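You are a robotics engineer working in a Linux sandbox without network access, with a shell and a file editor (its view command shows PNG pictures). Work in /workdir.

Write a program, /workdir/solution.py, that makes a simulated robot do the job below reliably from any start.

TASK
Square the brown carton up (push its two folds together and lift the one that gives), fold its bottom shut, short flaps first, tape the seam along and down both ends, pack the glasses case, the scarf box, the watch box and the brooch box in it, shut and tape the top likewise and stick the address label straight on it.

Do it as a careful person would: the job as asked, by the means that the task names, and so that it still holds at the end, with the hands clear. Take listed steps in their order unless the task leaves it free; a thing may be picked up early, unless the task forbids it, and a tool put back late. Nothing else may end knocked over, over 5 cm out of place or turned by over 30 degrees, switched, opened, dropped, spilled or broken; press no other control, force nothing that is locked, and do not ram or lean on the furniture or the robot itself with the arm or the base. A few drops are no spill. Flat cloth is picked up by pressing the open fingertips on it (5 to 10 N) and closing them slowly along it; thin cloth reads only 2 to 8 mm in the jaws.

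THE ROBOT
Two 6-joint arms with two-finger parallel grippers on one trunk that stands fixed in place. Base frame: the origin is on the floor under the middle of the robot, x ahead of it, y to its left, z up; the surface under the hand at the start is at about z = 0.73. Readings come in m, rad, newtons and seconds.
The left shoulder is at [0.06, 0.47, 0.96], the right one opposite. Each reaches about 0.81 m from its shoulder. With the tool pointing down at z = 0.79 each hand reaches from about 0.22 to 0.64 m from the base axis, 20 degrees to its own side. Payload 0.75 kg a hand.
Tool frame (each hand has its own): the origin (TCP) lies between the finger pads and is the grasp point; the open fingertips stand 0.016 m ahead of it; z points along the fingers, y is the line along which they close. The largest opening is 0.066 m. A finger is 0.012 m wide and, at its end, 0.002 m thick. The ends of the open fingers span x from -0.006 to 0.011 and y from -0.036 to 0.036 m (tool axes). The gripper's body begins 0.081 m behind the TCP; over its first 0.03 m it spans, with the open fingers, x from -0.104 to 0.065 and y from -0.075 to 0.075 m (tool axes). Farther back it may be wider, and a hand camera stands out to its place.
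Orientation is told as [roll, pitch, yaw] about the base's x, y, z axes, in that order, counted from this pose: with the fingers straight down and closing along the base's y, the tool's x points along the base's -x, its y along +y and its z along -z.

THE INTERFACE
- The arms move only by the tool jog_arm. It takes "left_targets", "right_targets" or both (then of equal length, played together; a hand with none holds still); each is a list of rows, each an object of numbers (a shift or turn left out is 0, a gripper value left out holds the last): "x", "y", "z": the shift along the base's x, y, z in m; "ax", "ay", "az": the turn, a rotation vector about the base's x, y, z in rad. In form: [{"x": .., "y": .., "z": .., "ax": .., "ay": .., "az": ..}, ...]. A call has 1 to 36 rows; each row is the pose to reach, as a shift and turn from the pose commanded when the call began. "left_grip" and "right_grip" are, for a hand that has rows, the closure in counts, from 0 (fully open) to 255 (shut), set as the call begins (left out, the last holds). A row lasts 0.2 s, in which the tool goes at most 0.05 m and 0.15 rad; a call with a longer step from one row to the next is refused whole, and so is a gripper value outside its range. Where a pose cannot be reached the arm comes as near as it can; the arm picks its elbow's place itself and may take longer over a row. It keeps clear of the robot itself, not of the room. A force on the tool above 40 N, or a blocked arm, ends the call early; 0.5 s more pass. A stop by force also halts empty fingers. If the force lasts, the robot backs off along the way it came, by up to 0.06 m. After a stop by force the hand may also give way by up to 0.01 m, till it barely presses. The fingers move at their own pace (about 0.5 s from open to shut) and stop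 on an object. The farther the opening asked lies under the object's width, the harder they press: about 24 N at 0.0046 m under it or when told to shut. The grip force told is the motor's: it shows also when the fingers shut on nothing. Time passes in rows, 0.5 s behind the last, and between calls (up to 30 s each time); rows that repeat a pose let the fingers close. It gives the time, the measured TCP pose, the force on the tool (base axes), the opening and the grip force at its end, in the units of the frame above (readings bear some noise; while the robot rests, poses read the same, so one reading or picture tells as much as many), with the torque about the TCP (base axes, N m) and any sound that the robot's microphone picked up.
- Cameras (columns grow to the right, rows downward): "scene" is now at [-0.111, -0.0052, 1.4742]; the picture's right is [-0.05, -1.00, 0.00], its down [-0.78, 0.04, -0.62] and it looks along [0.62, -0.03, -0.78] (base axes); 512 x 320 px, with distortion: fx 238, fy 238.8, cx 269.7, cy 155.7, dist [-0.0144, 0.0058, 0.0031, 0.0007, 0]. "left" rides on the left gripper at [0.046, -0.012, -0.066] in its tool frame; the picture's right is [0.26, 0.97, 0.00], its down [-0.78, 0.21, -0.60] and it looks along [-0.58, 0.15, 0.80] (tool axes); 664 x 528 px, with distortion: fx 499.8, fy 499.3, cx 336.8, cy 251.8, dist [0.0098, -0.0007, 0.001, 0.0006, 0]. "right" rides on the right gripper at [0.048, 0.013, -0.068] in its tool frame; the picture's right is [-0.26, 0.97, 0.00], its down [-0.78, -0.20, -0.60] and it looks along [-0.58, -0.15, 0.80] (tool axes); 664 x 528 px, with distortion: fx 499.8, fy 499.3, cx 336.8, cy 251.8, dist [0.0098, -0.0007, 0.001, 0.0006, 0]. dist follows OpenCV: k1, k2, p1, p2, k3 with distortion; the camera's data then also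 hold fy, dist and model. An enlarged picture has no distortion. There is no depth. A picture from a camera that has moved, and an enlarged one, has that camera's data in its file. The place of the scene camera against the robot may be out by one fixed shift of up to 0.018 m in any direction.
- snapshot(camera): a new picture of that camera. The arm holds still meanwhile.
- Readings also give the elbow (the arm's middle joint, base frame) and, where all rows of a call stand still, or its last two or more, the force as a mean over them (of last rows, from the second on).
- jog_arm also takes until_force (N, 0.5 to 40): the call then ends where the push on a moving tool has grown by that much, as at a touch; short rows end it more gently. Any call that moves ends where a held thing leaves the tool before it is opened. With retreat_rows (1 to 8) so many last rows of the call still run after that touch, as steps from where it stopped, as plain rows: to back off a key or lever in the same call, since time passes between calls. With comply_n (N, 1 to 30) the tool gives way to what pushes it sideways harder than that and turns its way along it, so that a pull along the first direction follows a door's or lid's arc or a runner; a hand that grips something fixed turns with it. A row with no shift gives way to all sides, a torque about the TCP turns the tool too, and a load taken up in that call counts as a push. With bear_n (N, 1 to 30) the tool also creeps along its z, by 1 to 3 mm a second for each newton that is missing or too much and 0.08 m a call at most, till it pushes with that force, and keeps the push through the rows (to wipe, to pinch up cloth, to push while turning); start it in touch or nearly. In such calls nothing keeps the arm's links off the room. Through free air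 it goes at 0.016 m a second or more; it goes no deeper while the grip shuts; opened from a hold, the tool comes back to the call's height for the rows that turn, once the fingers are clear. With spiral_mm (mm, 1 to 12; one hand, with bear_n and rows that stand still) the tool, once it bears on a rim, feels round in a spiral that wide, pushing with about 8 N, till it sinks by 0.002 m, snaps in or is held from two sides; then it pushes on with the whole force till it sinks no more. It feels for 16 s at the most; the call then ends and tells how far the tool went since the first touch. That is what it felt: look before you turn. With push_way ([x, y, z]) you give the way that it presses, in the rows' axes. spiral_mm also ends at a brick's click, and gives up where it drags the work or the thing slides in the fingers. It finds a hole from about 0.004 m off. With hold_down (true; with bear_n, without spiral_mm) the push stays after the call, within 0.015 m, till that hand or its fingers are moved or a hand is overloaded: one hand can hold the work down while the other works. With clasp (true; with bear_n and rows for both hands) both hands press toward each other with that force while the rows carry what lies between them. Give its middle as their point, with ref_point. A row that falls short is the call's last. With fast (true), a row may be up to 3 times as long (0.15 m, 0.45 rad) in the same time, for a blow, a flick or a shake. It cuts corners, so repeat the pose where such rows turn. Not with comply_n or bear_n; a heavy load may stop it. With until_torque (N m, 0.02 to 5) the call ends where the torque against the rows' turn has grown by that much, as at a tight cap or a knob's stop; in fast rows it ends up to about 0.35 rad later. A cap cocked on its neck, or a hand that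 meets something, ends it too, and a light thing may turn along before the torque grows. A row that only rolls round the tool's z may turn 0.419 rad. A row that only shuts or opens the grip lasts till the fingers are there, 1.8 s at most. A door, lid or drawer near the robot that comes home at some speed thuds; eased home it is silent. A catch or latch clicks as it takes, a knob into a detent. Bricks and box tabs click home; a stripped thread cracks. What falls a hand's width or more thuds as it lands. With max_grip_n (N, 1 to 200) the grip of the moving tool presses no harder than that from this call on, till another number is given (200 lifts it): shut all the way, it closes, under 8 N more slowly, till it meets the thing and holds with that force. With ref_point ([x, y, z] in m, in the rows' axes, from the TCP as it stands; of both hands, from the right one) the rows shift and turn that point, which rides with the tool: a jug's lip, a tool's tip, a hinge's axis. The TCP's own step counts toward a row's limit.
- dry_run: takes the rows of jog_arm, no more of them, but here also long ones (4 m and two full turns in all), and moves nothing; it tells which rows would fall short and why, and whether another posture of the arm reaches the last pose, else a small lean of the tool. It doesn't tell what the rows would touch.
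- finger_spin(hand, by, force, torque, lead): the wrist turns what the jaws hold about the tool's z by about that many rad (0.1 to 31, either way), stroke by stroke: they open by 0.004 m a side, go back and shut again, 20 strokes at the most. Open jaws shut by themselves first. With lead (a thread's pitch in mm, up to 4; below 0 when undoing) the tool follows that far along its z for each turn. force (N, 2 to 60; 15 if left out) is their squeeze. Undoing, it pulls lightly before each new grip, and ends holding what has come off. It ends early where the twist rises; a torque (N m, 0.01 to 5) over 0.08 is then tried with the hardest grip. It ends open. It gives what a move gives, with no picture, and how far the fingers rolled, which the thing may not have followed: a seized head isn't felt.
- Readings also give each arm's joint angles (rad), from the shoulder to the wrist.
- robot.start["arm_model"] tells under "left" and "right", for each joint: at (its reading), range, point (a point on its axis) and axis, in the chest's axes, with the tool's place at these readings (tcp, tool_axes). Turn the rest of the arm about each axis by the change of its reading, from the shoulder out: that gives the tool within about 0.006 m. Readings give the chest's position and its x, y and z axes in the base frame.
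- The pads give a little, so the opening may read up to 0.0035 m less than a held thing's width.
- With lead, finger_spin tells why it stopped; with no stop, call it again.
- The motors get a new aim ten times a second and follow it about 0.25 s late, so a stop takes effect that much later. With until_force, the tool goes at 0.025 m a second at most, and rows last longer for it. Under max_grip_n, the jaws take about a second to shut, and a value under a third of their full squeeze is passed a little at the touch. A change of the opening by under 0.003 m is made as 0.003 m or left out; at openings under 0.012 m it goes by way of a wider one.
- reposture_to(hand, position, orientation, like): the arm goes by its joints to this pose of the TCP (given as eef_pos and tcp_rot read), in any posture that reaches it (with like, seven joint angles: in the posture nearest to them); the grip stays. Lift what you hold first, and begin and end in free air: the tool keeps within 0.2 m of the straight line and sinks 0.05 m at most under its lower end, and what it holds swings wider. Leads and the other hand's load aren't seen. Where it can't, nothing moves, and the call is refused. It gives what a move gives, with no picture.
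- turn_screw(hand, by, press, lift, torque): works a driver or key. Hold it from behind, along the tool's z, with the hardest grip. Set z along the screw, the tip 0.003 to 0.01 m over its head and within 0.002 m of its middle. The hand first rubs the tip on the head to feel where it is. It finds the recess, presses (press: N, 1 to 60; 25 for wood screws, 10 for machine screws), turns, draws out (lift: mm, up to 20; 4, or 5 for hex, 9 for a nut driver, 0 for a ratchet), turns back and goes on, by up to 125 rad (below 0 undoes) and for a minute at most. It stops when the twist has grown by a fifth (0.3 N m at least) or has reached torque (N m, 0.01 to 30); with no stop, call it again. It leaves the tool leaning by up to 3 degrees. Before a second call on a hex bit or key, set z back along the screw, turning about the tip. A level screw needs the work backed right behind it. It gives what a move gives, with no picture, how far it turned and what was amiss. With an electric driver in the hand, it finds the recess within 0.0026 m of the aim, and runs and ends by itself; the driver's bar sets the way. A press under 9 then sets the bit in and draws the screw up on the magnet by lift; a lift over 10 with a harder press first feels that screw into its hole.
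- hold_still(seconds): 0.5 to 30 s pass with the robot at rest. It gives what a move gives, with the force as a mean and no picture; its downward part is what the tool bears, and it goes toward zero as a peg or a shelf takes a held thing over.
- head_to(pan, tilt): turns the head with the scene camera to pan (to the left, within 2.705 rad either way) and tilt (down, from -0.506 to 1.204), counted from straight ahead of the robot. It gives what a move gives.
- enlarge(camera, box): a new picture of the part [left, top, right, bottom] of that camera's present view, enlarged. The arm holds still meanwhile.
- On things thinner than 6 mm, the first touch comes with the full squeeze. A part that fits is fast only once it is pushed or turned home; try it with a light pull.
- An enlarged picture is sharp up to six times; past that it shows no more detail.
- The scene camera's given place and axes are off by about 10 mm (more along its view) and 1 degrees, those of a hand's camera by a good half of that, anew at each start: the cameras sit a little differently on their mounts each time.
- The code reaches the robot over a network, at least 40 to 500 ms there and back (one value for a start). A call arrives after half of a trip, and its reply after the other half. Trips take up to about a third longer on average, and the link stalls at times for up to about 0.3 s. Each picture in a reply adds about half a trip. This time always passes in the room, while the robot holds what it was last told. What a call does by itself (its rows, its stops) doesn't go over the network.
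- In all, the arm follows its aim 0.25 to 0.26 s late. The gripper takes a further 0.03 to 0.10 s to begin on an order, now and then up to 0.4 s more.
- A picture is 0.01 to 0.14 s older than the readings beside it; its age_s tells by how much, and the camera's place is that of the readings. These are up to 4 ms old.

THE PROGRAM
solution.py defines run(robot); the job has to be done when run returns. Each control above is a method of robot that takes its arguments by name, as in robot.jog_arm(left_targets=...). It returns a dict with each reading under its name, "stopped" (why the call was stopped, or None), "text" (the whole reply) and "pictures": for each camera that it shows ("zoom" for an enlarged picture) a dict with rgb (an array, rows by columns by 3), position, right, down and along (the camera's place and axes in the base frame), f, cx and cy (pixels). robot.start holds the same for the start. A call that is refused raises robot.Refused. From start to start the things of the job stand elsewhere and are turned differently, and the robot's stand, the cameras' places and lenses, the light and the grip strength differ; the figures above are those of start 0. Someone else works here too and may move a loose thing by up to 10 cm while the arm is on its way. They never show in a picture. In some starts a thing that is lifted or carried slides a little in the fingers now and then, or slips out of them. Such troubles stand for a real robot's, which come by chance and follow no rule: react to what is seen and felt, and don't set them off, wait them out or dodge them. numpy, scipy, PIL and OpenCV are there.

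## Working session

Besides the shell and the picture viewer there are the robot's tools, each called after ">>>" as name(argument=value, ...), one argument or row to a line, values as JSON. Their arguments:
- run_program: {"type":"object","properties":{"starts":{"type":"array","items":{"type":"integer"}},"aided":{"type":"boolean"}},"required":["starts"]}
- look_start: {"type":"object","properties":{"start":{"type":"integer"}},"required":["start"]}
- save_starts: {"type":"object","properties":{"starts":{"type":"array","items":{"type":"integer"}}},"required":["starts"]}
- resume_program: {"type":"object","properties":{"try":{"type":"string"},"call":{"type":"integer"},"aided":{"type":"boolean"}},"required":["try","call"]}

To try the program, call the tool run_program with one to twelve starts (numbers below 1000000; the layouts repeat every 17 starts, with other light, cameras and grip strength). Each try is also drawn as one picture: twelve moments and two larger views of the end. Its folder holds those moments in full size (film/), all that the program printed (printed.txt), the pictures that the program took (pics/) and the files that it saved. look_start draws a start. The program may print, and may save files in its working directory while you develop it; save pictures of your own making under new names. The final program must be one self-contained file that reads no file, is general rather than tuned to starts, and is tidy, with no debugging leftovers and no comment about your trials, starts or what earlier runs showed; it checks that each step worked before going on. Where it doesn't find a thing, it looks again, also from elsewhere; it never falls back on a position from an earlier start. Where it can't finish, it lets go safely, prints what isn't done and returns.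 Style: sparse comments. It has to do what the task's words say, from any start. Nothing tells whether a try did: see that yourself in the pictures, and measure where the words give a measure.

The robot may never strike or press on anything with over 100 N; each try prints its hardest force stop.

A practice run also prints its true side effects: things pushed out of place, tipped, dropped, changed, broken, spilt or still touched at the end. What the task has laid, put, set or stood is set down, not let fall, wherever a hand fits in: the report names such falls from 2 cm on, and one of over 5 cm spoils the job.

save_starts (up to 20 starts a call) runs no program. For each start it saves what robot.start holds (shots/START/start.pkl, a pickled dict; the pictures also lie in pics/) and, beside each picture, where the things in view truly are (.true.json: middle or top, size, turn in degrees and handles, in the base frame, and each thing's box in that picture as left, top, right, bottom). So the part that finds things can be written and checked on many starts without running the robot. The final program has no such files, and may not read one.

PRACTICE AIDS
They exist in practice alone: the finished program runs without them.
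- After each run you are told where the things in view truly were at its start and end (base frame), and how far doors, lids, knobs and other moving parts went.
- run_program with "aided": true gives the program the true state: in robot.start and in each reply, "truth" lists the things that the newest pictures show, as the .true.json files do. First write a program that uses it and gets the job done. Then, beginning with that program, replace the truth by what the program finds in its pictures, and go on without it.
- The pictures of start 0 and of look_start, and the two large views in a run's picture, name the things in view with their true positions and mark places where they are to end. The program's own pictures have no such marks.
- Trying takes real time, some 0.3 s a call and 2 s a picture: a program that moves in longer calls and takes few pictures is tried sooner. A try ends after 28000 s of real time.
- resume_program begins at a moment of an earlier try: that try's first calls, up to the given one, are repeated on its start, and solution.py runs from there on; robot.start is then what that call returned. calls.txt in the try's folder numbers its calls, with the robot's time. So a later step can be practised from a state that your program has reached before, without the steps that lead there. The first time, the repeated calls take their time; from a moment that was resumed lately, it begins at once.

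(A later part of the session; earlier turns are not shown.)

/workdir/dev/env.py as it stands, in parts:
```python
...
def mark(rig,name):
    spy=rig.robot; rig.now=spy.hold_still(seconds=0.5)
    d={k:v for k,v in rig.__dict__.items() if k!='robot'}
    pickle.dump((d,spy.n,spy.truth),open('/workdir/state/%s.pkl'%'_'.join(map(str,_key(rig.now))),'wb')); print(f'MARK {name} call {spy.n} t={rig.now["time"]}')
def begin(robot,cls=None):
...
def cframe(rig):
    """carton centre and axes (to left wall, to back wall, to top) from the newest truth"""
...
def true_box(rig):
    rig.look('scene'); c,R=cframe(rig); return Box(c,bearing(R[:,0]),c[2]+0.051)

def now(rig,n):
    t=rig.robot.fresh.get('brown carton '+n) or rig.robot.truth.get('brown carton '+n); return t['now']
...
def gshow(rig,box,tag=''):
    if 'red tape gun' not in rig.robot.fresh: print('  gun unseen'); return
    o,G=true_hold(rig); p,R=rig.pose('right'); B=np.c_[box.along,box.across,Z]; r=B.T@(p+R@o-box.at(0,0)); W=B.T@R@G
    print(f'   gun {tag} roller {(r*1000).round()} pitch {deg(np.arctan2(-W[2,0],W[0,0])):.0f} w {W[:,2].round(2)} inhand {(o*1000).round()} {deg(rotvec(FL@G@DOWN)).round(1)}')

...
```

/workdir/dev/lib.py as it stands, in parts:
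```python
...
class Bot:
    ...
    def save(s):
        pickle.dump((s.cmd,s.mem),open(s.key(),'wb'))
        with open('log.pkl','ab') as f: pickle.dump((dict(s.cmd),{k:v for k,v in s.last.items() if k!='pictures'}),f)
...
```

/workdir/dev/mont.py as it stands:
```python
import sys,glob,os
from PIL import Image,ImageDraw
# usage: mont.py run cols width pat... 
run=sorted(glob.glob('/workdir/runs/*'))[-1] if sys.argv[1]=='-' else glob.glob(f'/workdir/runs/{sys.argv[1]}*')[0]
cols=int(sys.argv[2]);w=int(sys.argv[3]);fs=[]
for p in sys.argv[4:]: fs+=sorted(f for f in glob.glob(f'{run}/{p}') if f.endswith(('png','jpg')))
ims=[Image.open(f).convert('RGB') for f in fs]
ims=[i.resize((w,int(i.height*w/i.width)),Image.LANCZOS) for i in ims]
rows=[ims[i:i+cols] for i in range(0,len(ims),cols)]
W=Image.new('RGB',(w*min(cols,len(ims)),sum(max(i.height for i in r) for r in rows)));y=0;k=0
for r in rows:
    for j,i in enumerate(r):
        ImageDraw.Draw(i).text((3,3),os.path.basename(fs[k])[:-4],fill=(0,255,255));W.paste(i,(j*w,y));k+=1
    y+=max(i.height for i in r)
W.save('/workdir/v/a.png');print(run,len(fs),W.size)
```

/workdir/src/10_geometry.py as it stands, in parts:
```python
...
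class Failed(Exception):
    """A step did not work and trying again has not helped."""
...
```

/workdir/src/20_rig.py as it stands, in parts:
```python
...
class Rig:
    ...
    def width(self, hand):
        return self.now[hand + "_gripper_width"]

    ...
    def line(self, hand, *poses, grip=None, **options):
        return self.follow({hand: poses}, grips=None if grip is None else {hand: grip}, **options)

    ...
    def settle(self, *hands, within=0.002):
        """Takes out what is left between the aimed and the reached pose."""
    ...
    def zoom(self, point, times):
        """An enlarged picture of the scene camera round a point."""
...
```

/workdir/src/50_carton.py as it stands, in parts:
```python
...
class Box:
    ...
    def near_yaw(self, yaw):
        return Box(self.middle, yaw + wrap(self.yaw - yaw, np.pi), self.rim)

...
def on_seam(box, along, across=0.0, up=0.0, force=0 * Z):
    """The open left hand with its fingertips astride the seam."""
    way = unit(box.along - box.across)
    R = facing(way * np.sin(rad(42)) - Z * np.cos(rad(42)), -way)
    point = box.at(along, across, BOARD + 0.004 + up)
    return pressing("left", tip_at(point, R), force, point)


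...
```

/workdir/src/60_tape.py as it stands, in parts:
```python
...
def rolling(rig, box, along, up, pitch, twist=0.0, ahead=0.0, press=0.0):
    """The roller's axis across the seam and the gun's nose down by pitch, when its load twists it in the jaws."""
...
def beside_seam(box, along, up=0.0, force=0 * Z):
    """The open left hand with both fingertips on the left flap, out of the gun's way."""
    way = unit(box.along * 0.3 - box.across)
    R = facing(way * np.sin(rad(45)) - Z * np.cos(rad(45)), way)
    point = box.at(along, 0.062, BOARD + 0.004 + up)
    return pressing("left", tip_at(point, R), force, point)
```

View /workdir/v/a.png

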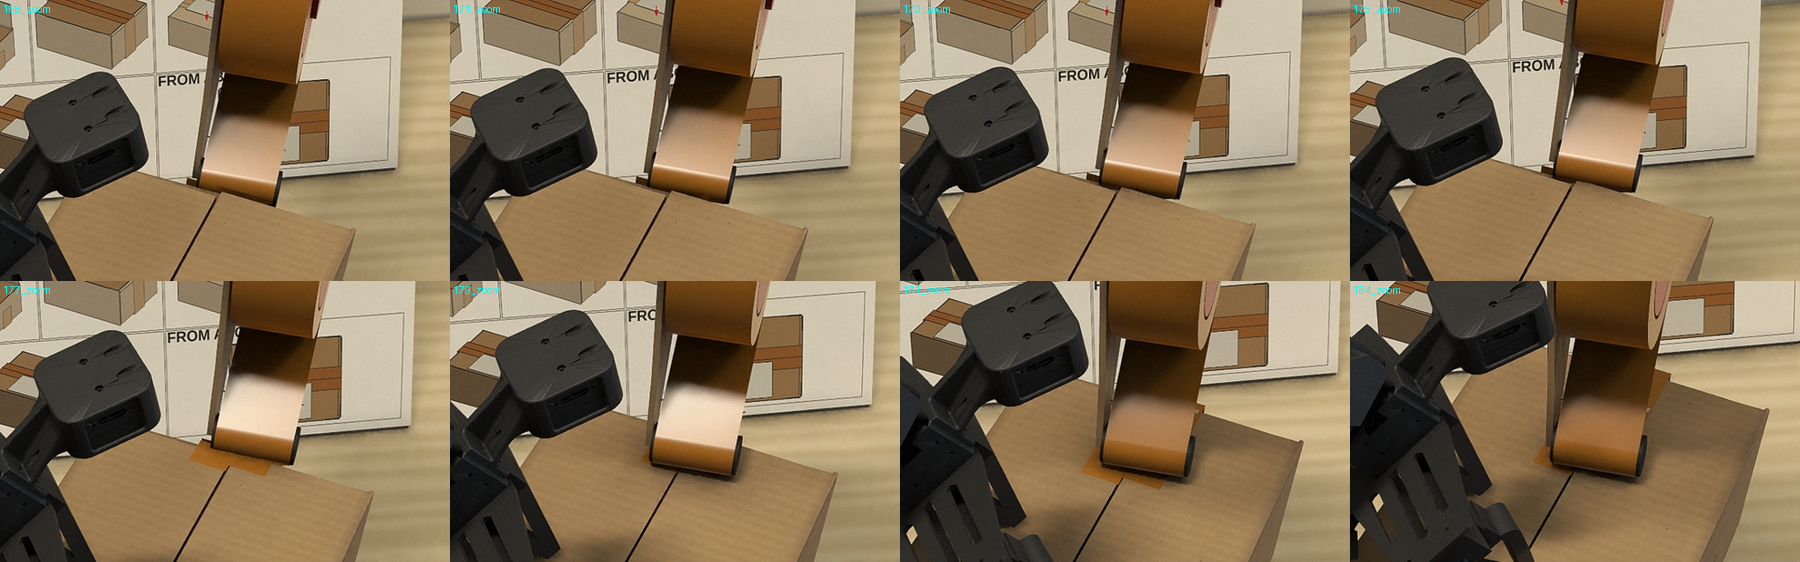

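```bash
cd /workdir
cat > dev/step.py <<'E'
from env import *
def run(robot):
    rig=begin(robot); rig.verbose=1
    box0=true_box(rig).near_yaw(0); box=Box(box0.at(0,.008),box0.yaw,box0.rim)
    E=LONG/2+BOARD+ROLLER; T=BOARD+ROLLER
    def step(tag,*ks,speed=0.008):
        why=rig.line('right',*[rolling(rig,box,*k) for k in ks],speed=speed,swing=0.06,rest=1)
        rig.zoom(box.at(ks[-1][0],0,0.02),3); gshow(rig,box0,tag); print('      F',vec(rig.now['right_force']).round(),rig.width('right'),cframe(rig)[0])
        if why: raise Failed(why)
    step('e',(E,.008,90,2,-2,0),(E,T+.002,90,2,-1,-1),(E-.015,T+.002,90,2,0,0),(E-.025,T,88,2,-1,4),speed=.005)
    step('top',(0.03,T,80,2,-1,4))
    rig.line('left',on_seam(box0,HOLD),on_seam(box0,HOLD-.01,.02,.03),on_seam(box0,HOLD-.03,.1,.05),speed=.015)
    rig.go('left',beside_seam(box0,-.0,.04)); rig.settle('left'); rig.line('left',beside_seam(box0,-.0),beside_seam(box0,-.0,0,-Z*9),speed=.01,rest=1)
    box0=true_box(rig).near_yaw(0); box=Box(box0.at(0,.008),box0.yaw,box0.rim)
    step('top',(-0.03,T,60,2,-1,4),(-.1,T,35,2,-1,4))
    mark(rig,'beside')
    step('edge',(-E+ROLLER,T,30,2,0,3),(-E+.003,T-.003,28,2,1,2),(-E,.0,28,0,2,0),speed=.005)
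    step('down',(-E,-.01,28,-1,4,0),(-E,-.025,28,-1,4,1))
    step('down',(-E,-.05,28,-1,4,1))
    mark(rig,'down')
    step('cut',(-E,-.05,45,-2,4,1))
    step('cut',(-E,-.05,58,-2,4,1))
    step('cut',(-E,-.05,70,-2,4,1))
E
```

```text
(no output)
```

>>> resume_program(
  try="041_start1",
  call=131,
  aided=true,
)

```text
start 1: the program ran to its end; ended at 336 s after 26 calls; force stops 0; side effects: carton back bottom is still touched; tape gun is still touched; picture: runs/042_start1/film.png
truly, at the start (base frame, m): brown carton middle [0.437, -0.145, 0.732], turned -90.0 degrees; glasses case middle [0.403, 0.105, 0.748], turned -89.0 degrees; brown carton inside top [0.392, -0.145, 0.818], turned -90.0 degrees; scarf box middle [0.487, 0.105, 0.745], turned -92.0 degrees; watch box middle [0.303, 0.233, 0.75], turned -132.0 degrees; brooch box middle [0.282, 0.145, 0.744], turned -100.0 degrees; address label middle [0.6, 0.115, 0.805], turned -90.0 degrees; brown carton back bottom flap middle [0.343, -0.315, 0.742], turned to 0.0 degrees (shut 90.0, open 0.0); brown carton back wall middle [0.437, -0.315, 0.742], turned to 178.0 degrees (shut 90.0, open 0.0); brown carton front bottom flap middle [0.343, -0.145, 0.732], turned to 0.0 degrees (shut 90.0, open 0.0); brown carton left bottom flap middle [0.347, -0.11, 0.739], turned to 0.0 degrees (shut 90.0, open 0.0); brown carton left wall middle [0.437, -0.11, 0.739], turned to 2.0 degrees (shut 90.0, open 0.0); brown carton back top flap middle [0.531, -0.315, 0.742], turned to 0.0 degrees (shut 90.0, open 0.0); brown carton front top flap middle [0.531, -0.145, 0.732], turned to 0.0 degrees (shut 90.0, open 0.0); brown carton left top flap middle [0.527, -0.11, 0.739], turned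 to 0.0 degrees (shut 90.0, open 0.0); red tape gun middle [0.451, -0.566, 0.759], turned 10.0 degrees
truly, at the end (base frame, m): brown carton middle [0.371, -0.25, 0.866], turned -33.0 degrees; glasses case middle [0.403, 0.105, 0.748], turned -89.0 degrees; brown carton inside top [0.418, -0.177, 0.911], turned -33.0 degrees; scarf box middle [0.487, 0.105, 0.745], turned -92.0 degrees; watch box middle [0.303, 0.233, 0.75], turned -132.0 degrees; brooch box middle [0.282, 0.145, 0.744], turned -100.0 degrees; address label middle [0.6, 0.115, 0.805], turned -90.0 degrees; brown carton back bottom flap middle [0.436, -0.137, 0.917], turned to 90.3 degrees (shut 90.0, open 0.0); brown carton back wall middle [0.459, -0.1, 0.866], turned to 87.9 degrees (shut 90.0, open 0.0); red tape gun middle [0.335, -0.121, 1.064], turned -41.0 degrees; brown carton left bottom flap middle [0.35, -0.132, 0.913], turned to 90.1 degrees (shut 90.0, open 0.0); brown carton front bottom flap middle [0.395, -0.214, 0.917], turned to 90.3 degrees (shut 90.0, open 0.0); brown carton left wall middle [0.313, -0.11, 0.866], turned to 92.1 degrees (shut 90.0, open 0.0); brown carton back top flap middle [0.458, -0.102, 0.773], turned to 3.0 degrees (shut 90.0, open 0.0); brown carton left top flap middle [0.313, -0.11, 0.776], turned to 0.0 degrees (shut 90.0, open 0.0); brown carton front top flap middle [0.373, -0.248, 0.773], turned to 3.1 degrees (shut 90.0, open 0.0)
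truly, parts that move: brown carton back bottom flap turns from 90 (shut) to 0 (open) degrees: 0 at the start, 0 to 90.3 on the way, 90.3 at the end; brown carton back wall turns from 90 (shut) to 0 (open) degrees: 178 at the start, 87.9 to 178 on the way, 87.9 at the end; brown carton front bottom flap turns from 90 (shut) to 0 (open) degrees: 0 at the start, 0 to 90.3 on the way, 90.3 at the end; brown carton left bottom flap turns from 90 (shut) to 0 (open) degrees: 0 at the start, 0 to 90.1 on the way, 90.1 at the end; brown carton left wall turns from 90 (shut) to 0 (open) degrees: 2 at the start, 2 to 92.1 on the way, 92.1 at the end; brown carton back top flap turns from 90 (shut) to 0 (open) degrees: 0 at the start, 0 to 3 on the way, 3 at the end; brown carton front top flap turns from 90 (shut) to 0 (open) degrees: 0 at the start, 0 to 4.6 on the way, 3.1 at the end; brown carton left top flap turns from 90 (shut) to 0 (open) degrees: 0 at the start, 0 to 0 on the way, 0 at the end
resumed, mismatch 0.1
   [133]>> heard: rip
   gun e roller [118.   4.  15.] pitch 87 w [-0. -1.  0.] inhand [149.  11. 127.] [-2.3 45.8 -5.3]
      F [8. 1. 5.] 0.0217 [ 0.415 -0.176  0.866]
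   [135]>> heard: rip, rip
   gun top roller [23.  6. 15.] pitch 81 w [-0. -1.  0.] inhand [150.  14. 127.] [-1.9 45.6 -4.5]
      F [5. 3. 2.] 0.0216 [ 0.415 -0.176  0.866]
   [141]>> heard: rip, rip, rip, rip, rip
   gun top roller [-97.   2.  15.] pitch 33 w [ 0.02 -1.    0.03] inhand [152.  12. 127.] [-2.4 45.4 -5.8]
      F [ 1. -4.  0.] 0.0218 [ 0.415 -0.176  0.866]
MARK beside call 144 t=316.3
   [145]>> heard: rip
   gun edge roller [-115.    4.   15.] pitch 24 w [-0.02 -1.    0.  ] inhand [153.  17. 127.] [-1.7 45.1 -4.1]
      F [ 1.  0. -2.] 0.0215 [ 0.415 -0.175  0.866]
   [147]>> heard: rip
   gun down roller [-98.   5.  14.] pitch 18 w [-0.02 -1.    0.04] inhand [154.  13. 126.] [-2.2 44.8 -5.4]
      F [-1.  1.  3.] 0.0217 [ 0.415 -0.175  0.866]
   gun down roller [-90.  -2.  13.] pitch 12 w [-0.04 -0.99  0.09] inhand [161.   2. 118.] [-3.  41.8 -8. ]
      F [-2.  2.  6.] 0.0228 [ 0.415 -0.175  0.866]
MARK down call 151 t=326.5
   gun cut roller [-72.  -3.  14.] pitch 26 w [-0.03 -1.    0.09] inhand [162.  -3. 115.] [-3.4 40.7 -9.3]
      F [-1.  5.  6.] 0.0234 [ 0.416 -0.176  0.866]
   gun cut roller [-52.  -2.  15.] pitch 36 w [-0.   -1.    0.09] inhand [162.  -7. 112.] [ -3.8  40.1 -10.4]
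      F [-1.  5.  9.] 0.0239 [ 0.415 -0.175  0.866]
   gun cut roller [-35. -11.  13.] pitch 45 w [ 0.02 -0.99  0.13] inhand [167. -16. 103.] [ -4.4  36.8 -13.1]
      F [-1.  3. 11.] 0.0256 [ 0.416 -0.174  0.866]
```

```bash
cd /workdir && cat > dev/step.py <<'E'
from env import *
def run(robot):
    rig=begin(robot); rig.verbose=1
    box0=true_box(rig).near_yaw(0); box=Box(box0.at(0,.008),box0.yaw,box0.rim)
    E=LONG/2+BOARD+ROLLER; T=BOARD+ROLLER
    def step(tag,*ks,speed=0.008):
        why=rig.line('right',*[rolling(rig,box,*k) for k in ks],speed=speed,swing=0.06,rest=1)
        rig.zoom(box.at(ks[-1][0],0,0.02),3); gshow(rig,box0,tag); print('      F',vec(rig.now['right_force']).round(),rig.width('right'),cframe(rig)[0])
        if why: raise Failed(why)
    step('edge',(-E+.01,T,33,3,-1,3),(-E-.012,T,30,3,0,0),(-E-.012,-.008,30,0,0,0),speed=.006)
    step('in',(-E,-.008,30,-1,4,0),speed=.005)
    step('down',(-E,-.025,30,-1,4,1))
    step('down',(-E,-.04,30,-1,4,1))
    step('down',(-E,-.055,30,-1,4,1))
    mark(rig,'down')
    step('cut',(-E,-.055,45,-2,4,1))
    step('cut',(-E,-.055,58,-2,4,1))
    step('cut',(-E,-.055,70,-2,4,1))
    step('cut',(-E-.04,-.055,70,0,0,0))
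    step('cut',(-E-.08,-.03,70,0,0,0))
    step('cut',(-E-.08,.1,70,0,0,0))
E
```

```text
(no output)
```

>>> resume_program(
  try="042_start1",
  call=144,
  aided=true,
)

```text
start 1: the program ran to its end; ended at 352 s after 24 calls; force stops 0; side effects: carton back bottom is still touched; tape gun is still touched; picture: runs/043_start1/film.png
truly, at the start (base frame, m): brown carton middle [0.437, -0.145, 0.732], turned -90.0 degrees; glasses case middle [0.403, 0.105, 0.748], turned -89.0 degrees; brown carton inside top [0.392, -0.145, 0.818], turned -90.0 degrees; scarf box middle [0.487, 0.105, 0.745], turned -92.0 degrees; watch box middle [0.303, 0.233, 0.75], turned -132.0 degrees; brooch box middle [0.282, 0.145, 0.744], turned -100.0 degrees; address label middle [0.6, 0.115, 0.805], turned -90.0 degrees; brown carton back bottom flap middle [0.343, -0.315, 0.742], turned to 0.0 degrees (shut 90.0, open 0.0); brown carton back wall middle [0.437, -0.315, 0.742], turned to 178.0 degrees (shut 90.0, open 0.0); brown carton front bottom flap middle [0.343, -0.145, 0.732], turned to 0.0 degrees (shut 90.0, open 0.0); brown carton left bottom flap middle [0.347, -0.11, 0.739], turned to 0.0 degrees (shut 90.0, open 0.0); brown carton left wall middle [0.437, -0.11, 0.739], turned to 2.0 degrees (shut 90.0, open 0.0); brown carton back top flap middle [0.531, -0.315, 0.742], turned to 0.0 degrees (shut 90.0, open 0.0); brown carton front top flap middle [0.531, -0.145, 0.732], turned to 0.0 degrees (shut 90.0, open 0.0); brown carton left top flap middle [0.527, -0.11, 0.739], turned to 0.0 degrees (shut 90.0, open 0.0); red tape gun middle [0.451, -0.566, 0.759], turned 10.0 degrees
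truly, at the end (base frame, m): brown carton middle [0.372, -0.249, 0.866], turned -33.0 degrees; glasses case middle [0.403, 0.105, 0.748], turned -89.0 degrees; brown carton inside top [0.419, -0.176, 0.911], turned -33.0 degrees; scarf box middle [0.487, 0.105, 0.745], turned -92.0 degrees; watch box middle [0.303, 0.233, 0.75], turned -132.0 degrees; brooch box middle [0.282, 0.145, 0.744], turned -100.0 degrees; address label middle [0.6, 0.115, 0.805], turned -90.0 degrees; brown carton back bottom flap middle [0.437, -0.136, 0.917], turned to 90.3 degrees (shut 90.0, open 0.0); red tape gun middle [0.229, -0.058, 1.159], turned -43.0 degrees; brown carton left bottom flap middle [0.351, -0.131, 0.913], turned to 90.1 degrees (shut 90.0, open 0.0); brown carton front bottom flap middle [0.395, -0.213, 0.917], turned to 90.2 degrees (shut 90.0, open 0.0); brown carton left wall middle [0.313, -0.109, 0.866], turned to 92.1 degrees (shut 90.0, open 0.0); brown carton right wall middle [0.519, -0.24, 0.866], turned to 92.1 degrees (shut 90.0, open 0.0); brown carton left top flap middle [0.313, -0.109, 0.776], turned to 0.0 degrees (shut 90.0, open 0.0); brown carton front top flap middle [0.373, -0.248, 0.773], turned to 2.3 degrees (shut 90.0, open 0.0); label feeder middle [0.626, 0.115, 0.767], turned -90.0 degrees
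truly, parts that move: brown carton back bottom flap turns from 90 (shut) to 0 (open) degrees: 0 at the start, 0 to 90.3 on the way, 90.3 at the end; brown carton back wall turns from 90 (shut) to 0 (open) degrees: 178 at the start, 87.9 to 178 on the way, 87.9 at the end; brown carton front bottom flap turns from 90 (shut) to 0 (open) degrees: 0 at the start, 0 to 90.3 on the way, 90.2 at the end; brown carton left bottom flap turns from 90 (shut) to 0 (open) degrees: 0 at the start, 0 to 90.1 on the way, 90.1 at the end; brown carton left wall turns from 90 (shut) to 0 (open) degrees: 2 at the start, 2 to 92.1 on the way, 92.1 at the end; brown carton back top flap turns from 90 (shut) to 0 (open) degrees: 0 at the start, 0 to 0 on the way, 0 at the end; brown carton front top flap turns from 90 (shut) to 0 (open) degrees: 0 at the start, 0 to 4.6 on the way, 2.3 at the end; brown carton left top flap turns from 90 (shut) to 0 (open) degrees: 0 at the start, 0 to 0 on the way, 0 at the end
resumed, mismatch 0.2
   [146]>> heard: rip
   gun edge roller [-149.    4.  -16.] pitch 33 w [-0.01 -1.    0.  ] inhand [153.  37. 124.] [ 0.6 44.9  1.5]
      F [-0.  1. -3.] 0.0216 [ 0.415 -0.175  0.866]
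   [148]>> heard: rip
   gun in roller [-139.    4.  -19.] pitch 35 w [-0.02 -1.   -0.01] inhand [152.  46. 123.] [ 1.8 45.   4.3]
      F [-4.  8. -6.] 0.0216 [ 0.415 -0.175  0.866]
   gun down roller [-139.    0.  -40.] pitch 35 w [-0.04 -1.   -0.  ] inhand [153.  47. 121.] [ 1.8 44.6  4.3]
      F [-3.  2. -1.] 0.0216 [ 0.416 -0.174  0.866]
   gun down roller [-138.   -1.  -57.] pitch 35 w [-0.04 -1.   -0.  ] inhand [153.  47. 121.] [ 1.8 44.5  4.4]
      F [-5.  3. -2.] 0.0216 [ 0.416 -0.174  0.866]
   gun down roller [-138.   -0.  -71.] pitch 35 w [-0.03 -1.    0.  ] inhand [153.  46. 122.] [ 1.6 44.6  4. ]
      F [-2.  2. -2.] 0.0216 [ 0.416 -0.174  0.866]
MARK down call 156 t=332.1
   [157]>> heard: snap
   gun cut roller [-137.    2.  -63.] pitch 48 w [-0.02 -1.   -0.  ] inhand [153.  45. 122.] [ 1.6 44.7  3.9]
      F [-4.  8. -5.] 0.0216 [ 0.416 -0.174  0.866]
   gun cut roller [-148.    5.  -56.] pitch 61 w [-0.01 -1.    0.  ] inhand [153.  47. 119.] [ 1.8 44.   4.5]
      F [-6.  7.  1.] 0.0216 [ 0.416 -0.174  0.866]
   gun cut roller [-161.    4.  -48.] pitch 75 w [ 0. -1.  0.] inhand [155.  49. 116.] [ 2.  42.9  5. ]
      F [-7.  9.  5.] 0.0218 [ 0.416 -0.174  0.866]
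   gun cut roller [-197.   -6.  -61.] pitch 77 w [-0.01 -1.    0.05] inhand [155.  48. 117.] [ 1.8 43.   4.6]
      F [-0. -5. -5.] 0.0217 [ 0.416 -0.174  0.866]
   gun cut roller [-237.   -5.  -36.] pitch 77 w [-0.01 -1.    0.05] inhand [155.  49. 116.] [ 1.9 42.8  4.8]
      F [-0. -6. -6.] 0.0217 [ 0.417 -0.174  0.866]
   gun cut roller [-238.   -5.   95.] pitch 77 w [-0.02 -1.    0.05] inhand [156.  48. 115.] [ 1.8 42.9  4.5]
      F [ 0. -6. -8.] 0.0217 [ 0.417 -0.174  0.866]
```

```bash
cd /workdir && ls runs/043_start1/film; python3 dev/mont.py - 3 600 $(ls runs/043_start1/pics | grep "zoom.png" | sort -n | tail -1 | sed 's|^|pics/|') 'film/end*'
```

```text
00_282s.png
01_282s.png
02_302s.png
03_302s.png
04_302s.png
05_317s.png
06_317s.png
07_335s.png
08_335s.png
09_335s.png
10_352s.png
11_352s.png
/workdir/runs/043_start1 1 (600, 375)
```

View /workdir/v/a.png

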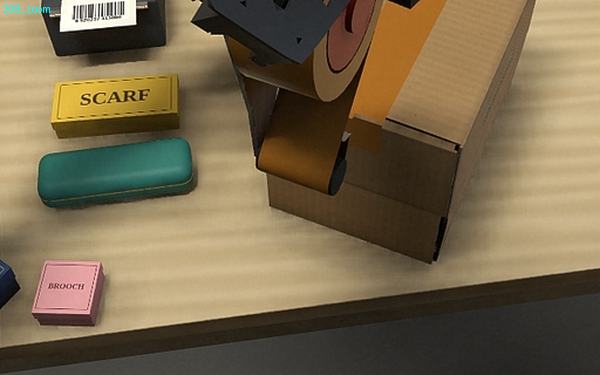

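```bash
cd /workdir && python3 -c "
from PIL import Image
im=Image.open('runs/043_start1/film.png'); print(im.size); w,h=im.size; im.crop((0,int(h*.55),w,h)).save('v/a.png')"
```

```text
(1280, 1000)
```

View /workdir/v/a.png

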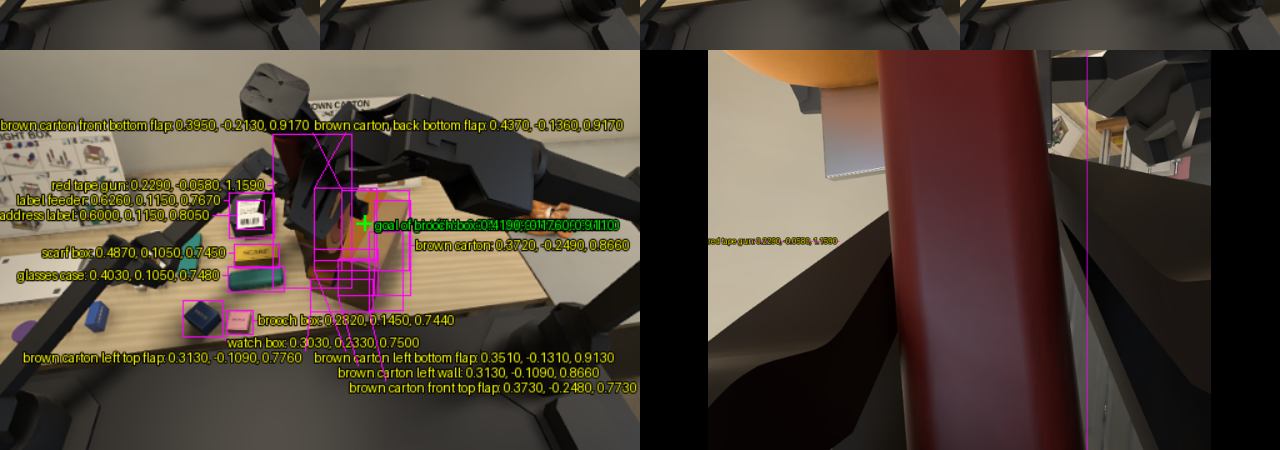

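```bash
cd /workdir && ls && wc -l src/*.py dev/*.py && cat solution.py
```

```text
dev
pics
runs
shots
solution.py
src
start0
state
v
  192 src/10_geometry.py
  257 src/20_rig.py
  117 src/30_calibration.py
  194 src/50_carton.py
   50 src/60_tape.py
   22 dev/cal.py
   88 dev/env.py
   25 dev/fit1.py
   14 dev/fit2.py
   14 dev/fitk.py
   17 dev/fric.py
   18 dev/kin.py
  208 dev/lib.py
   15 dev/mont.py
   50 dev/optcal.py
   11 dev/orth.py
   16 dev/overview.py
   21 dev/step.py
   14 dev/tcal.py
 1343 total
import sys
sys.path.insert(0,'/workdir/dev')
def run(robot):
    import step, env
    try: step.run(robot)
    except env.Failed as e: print('FAILED',e)
```

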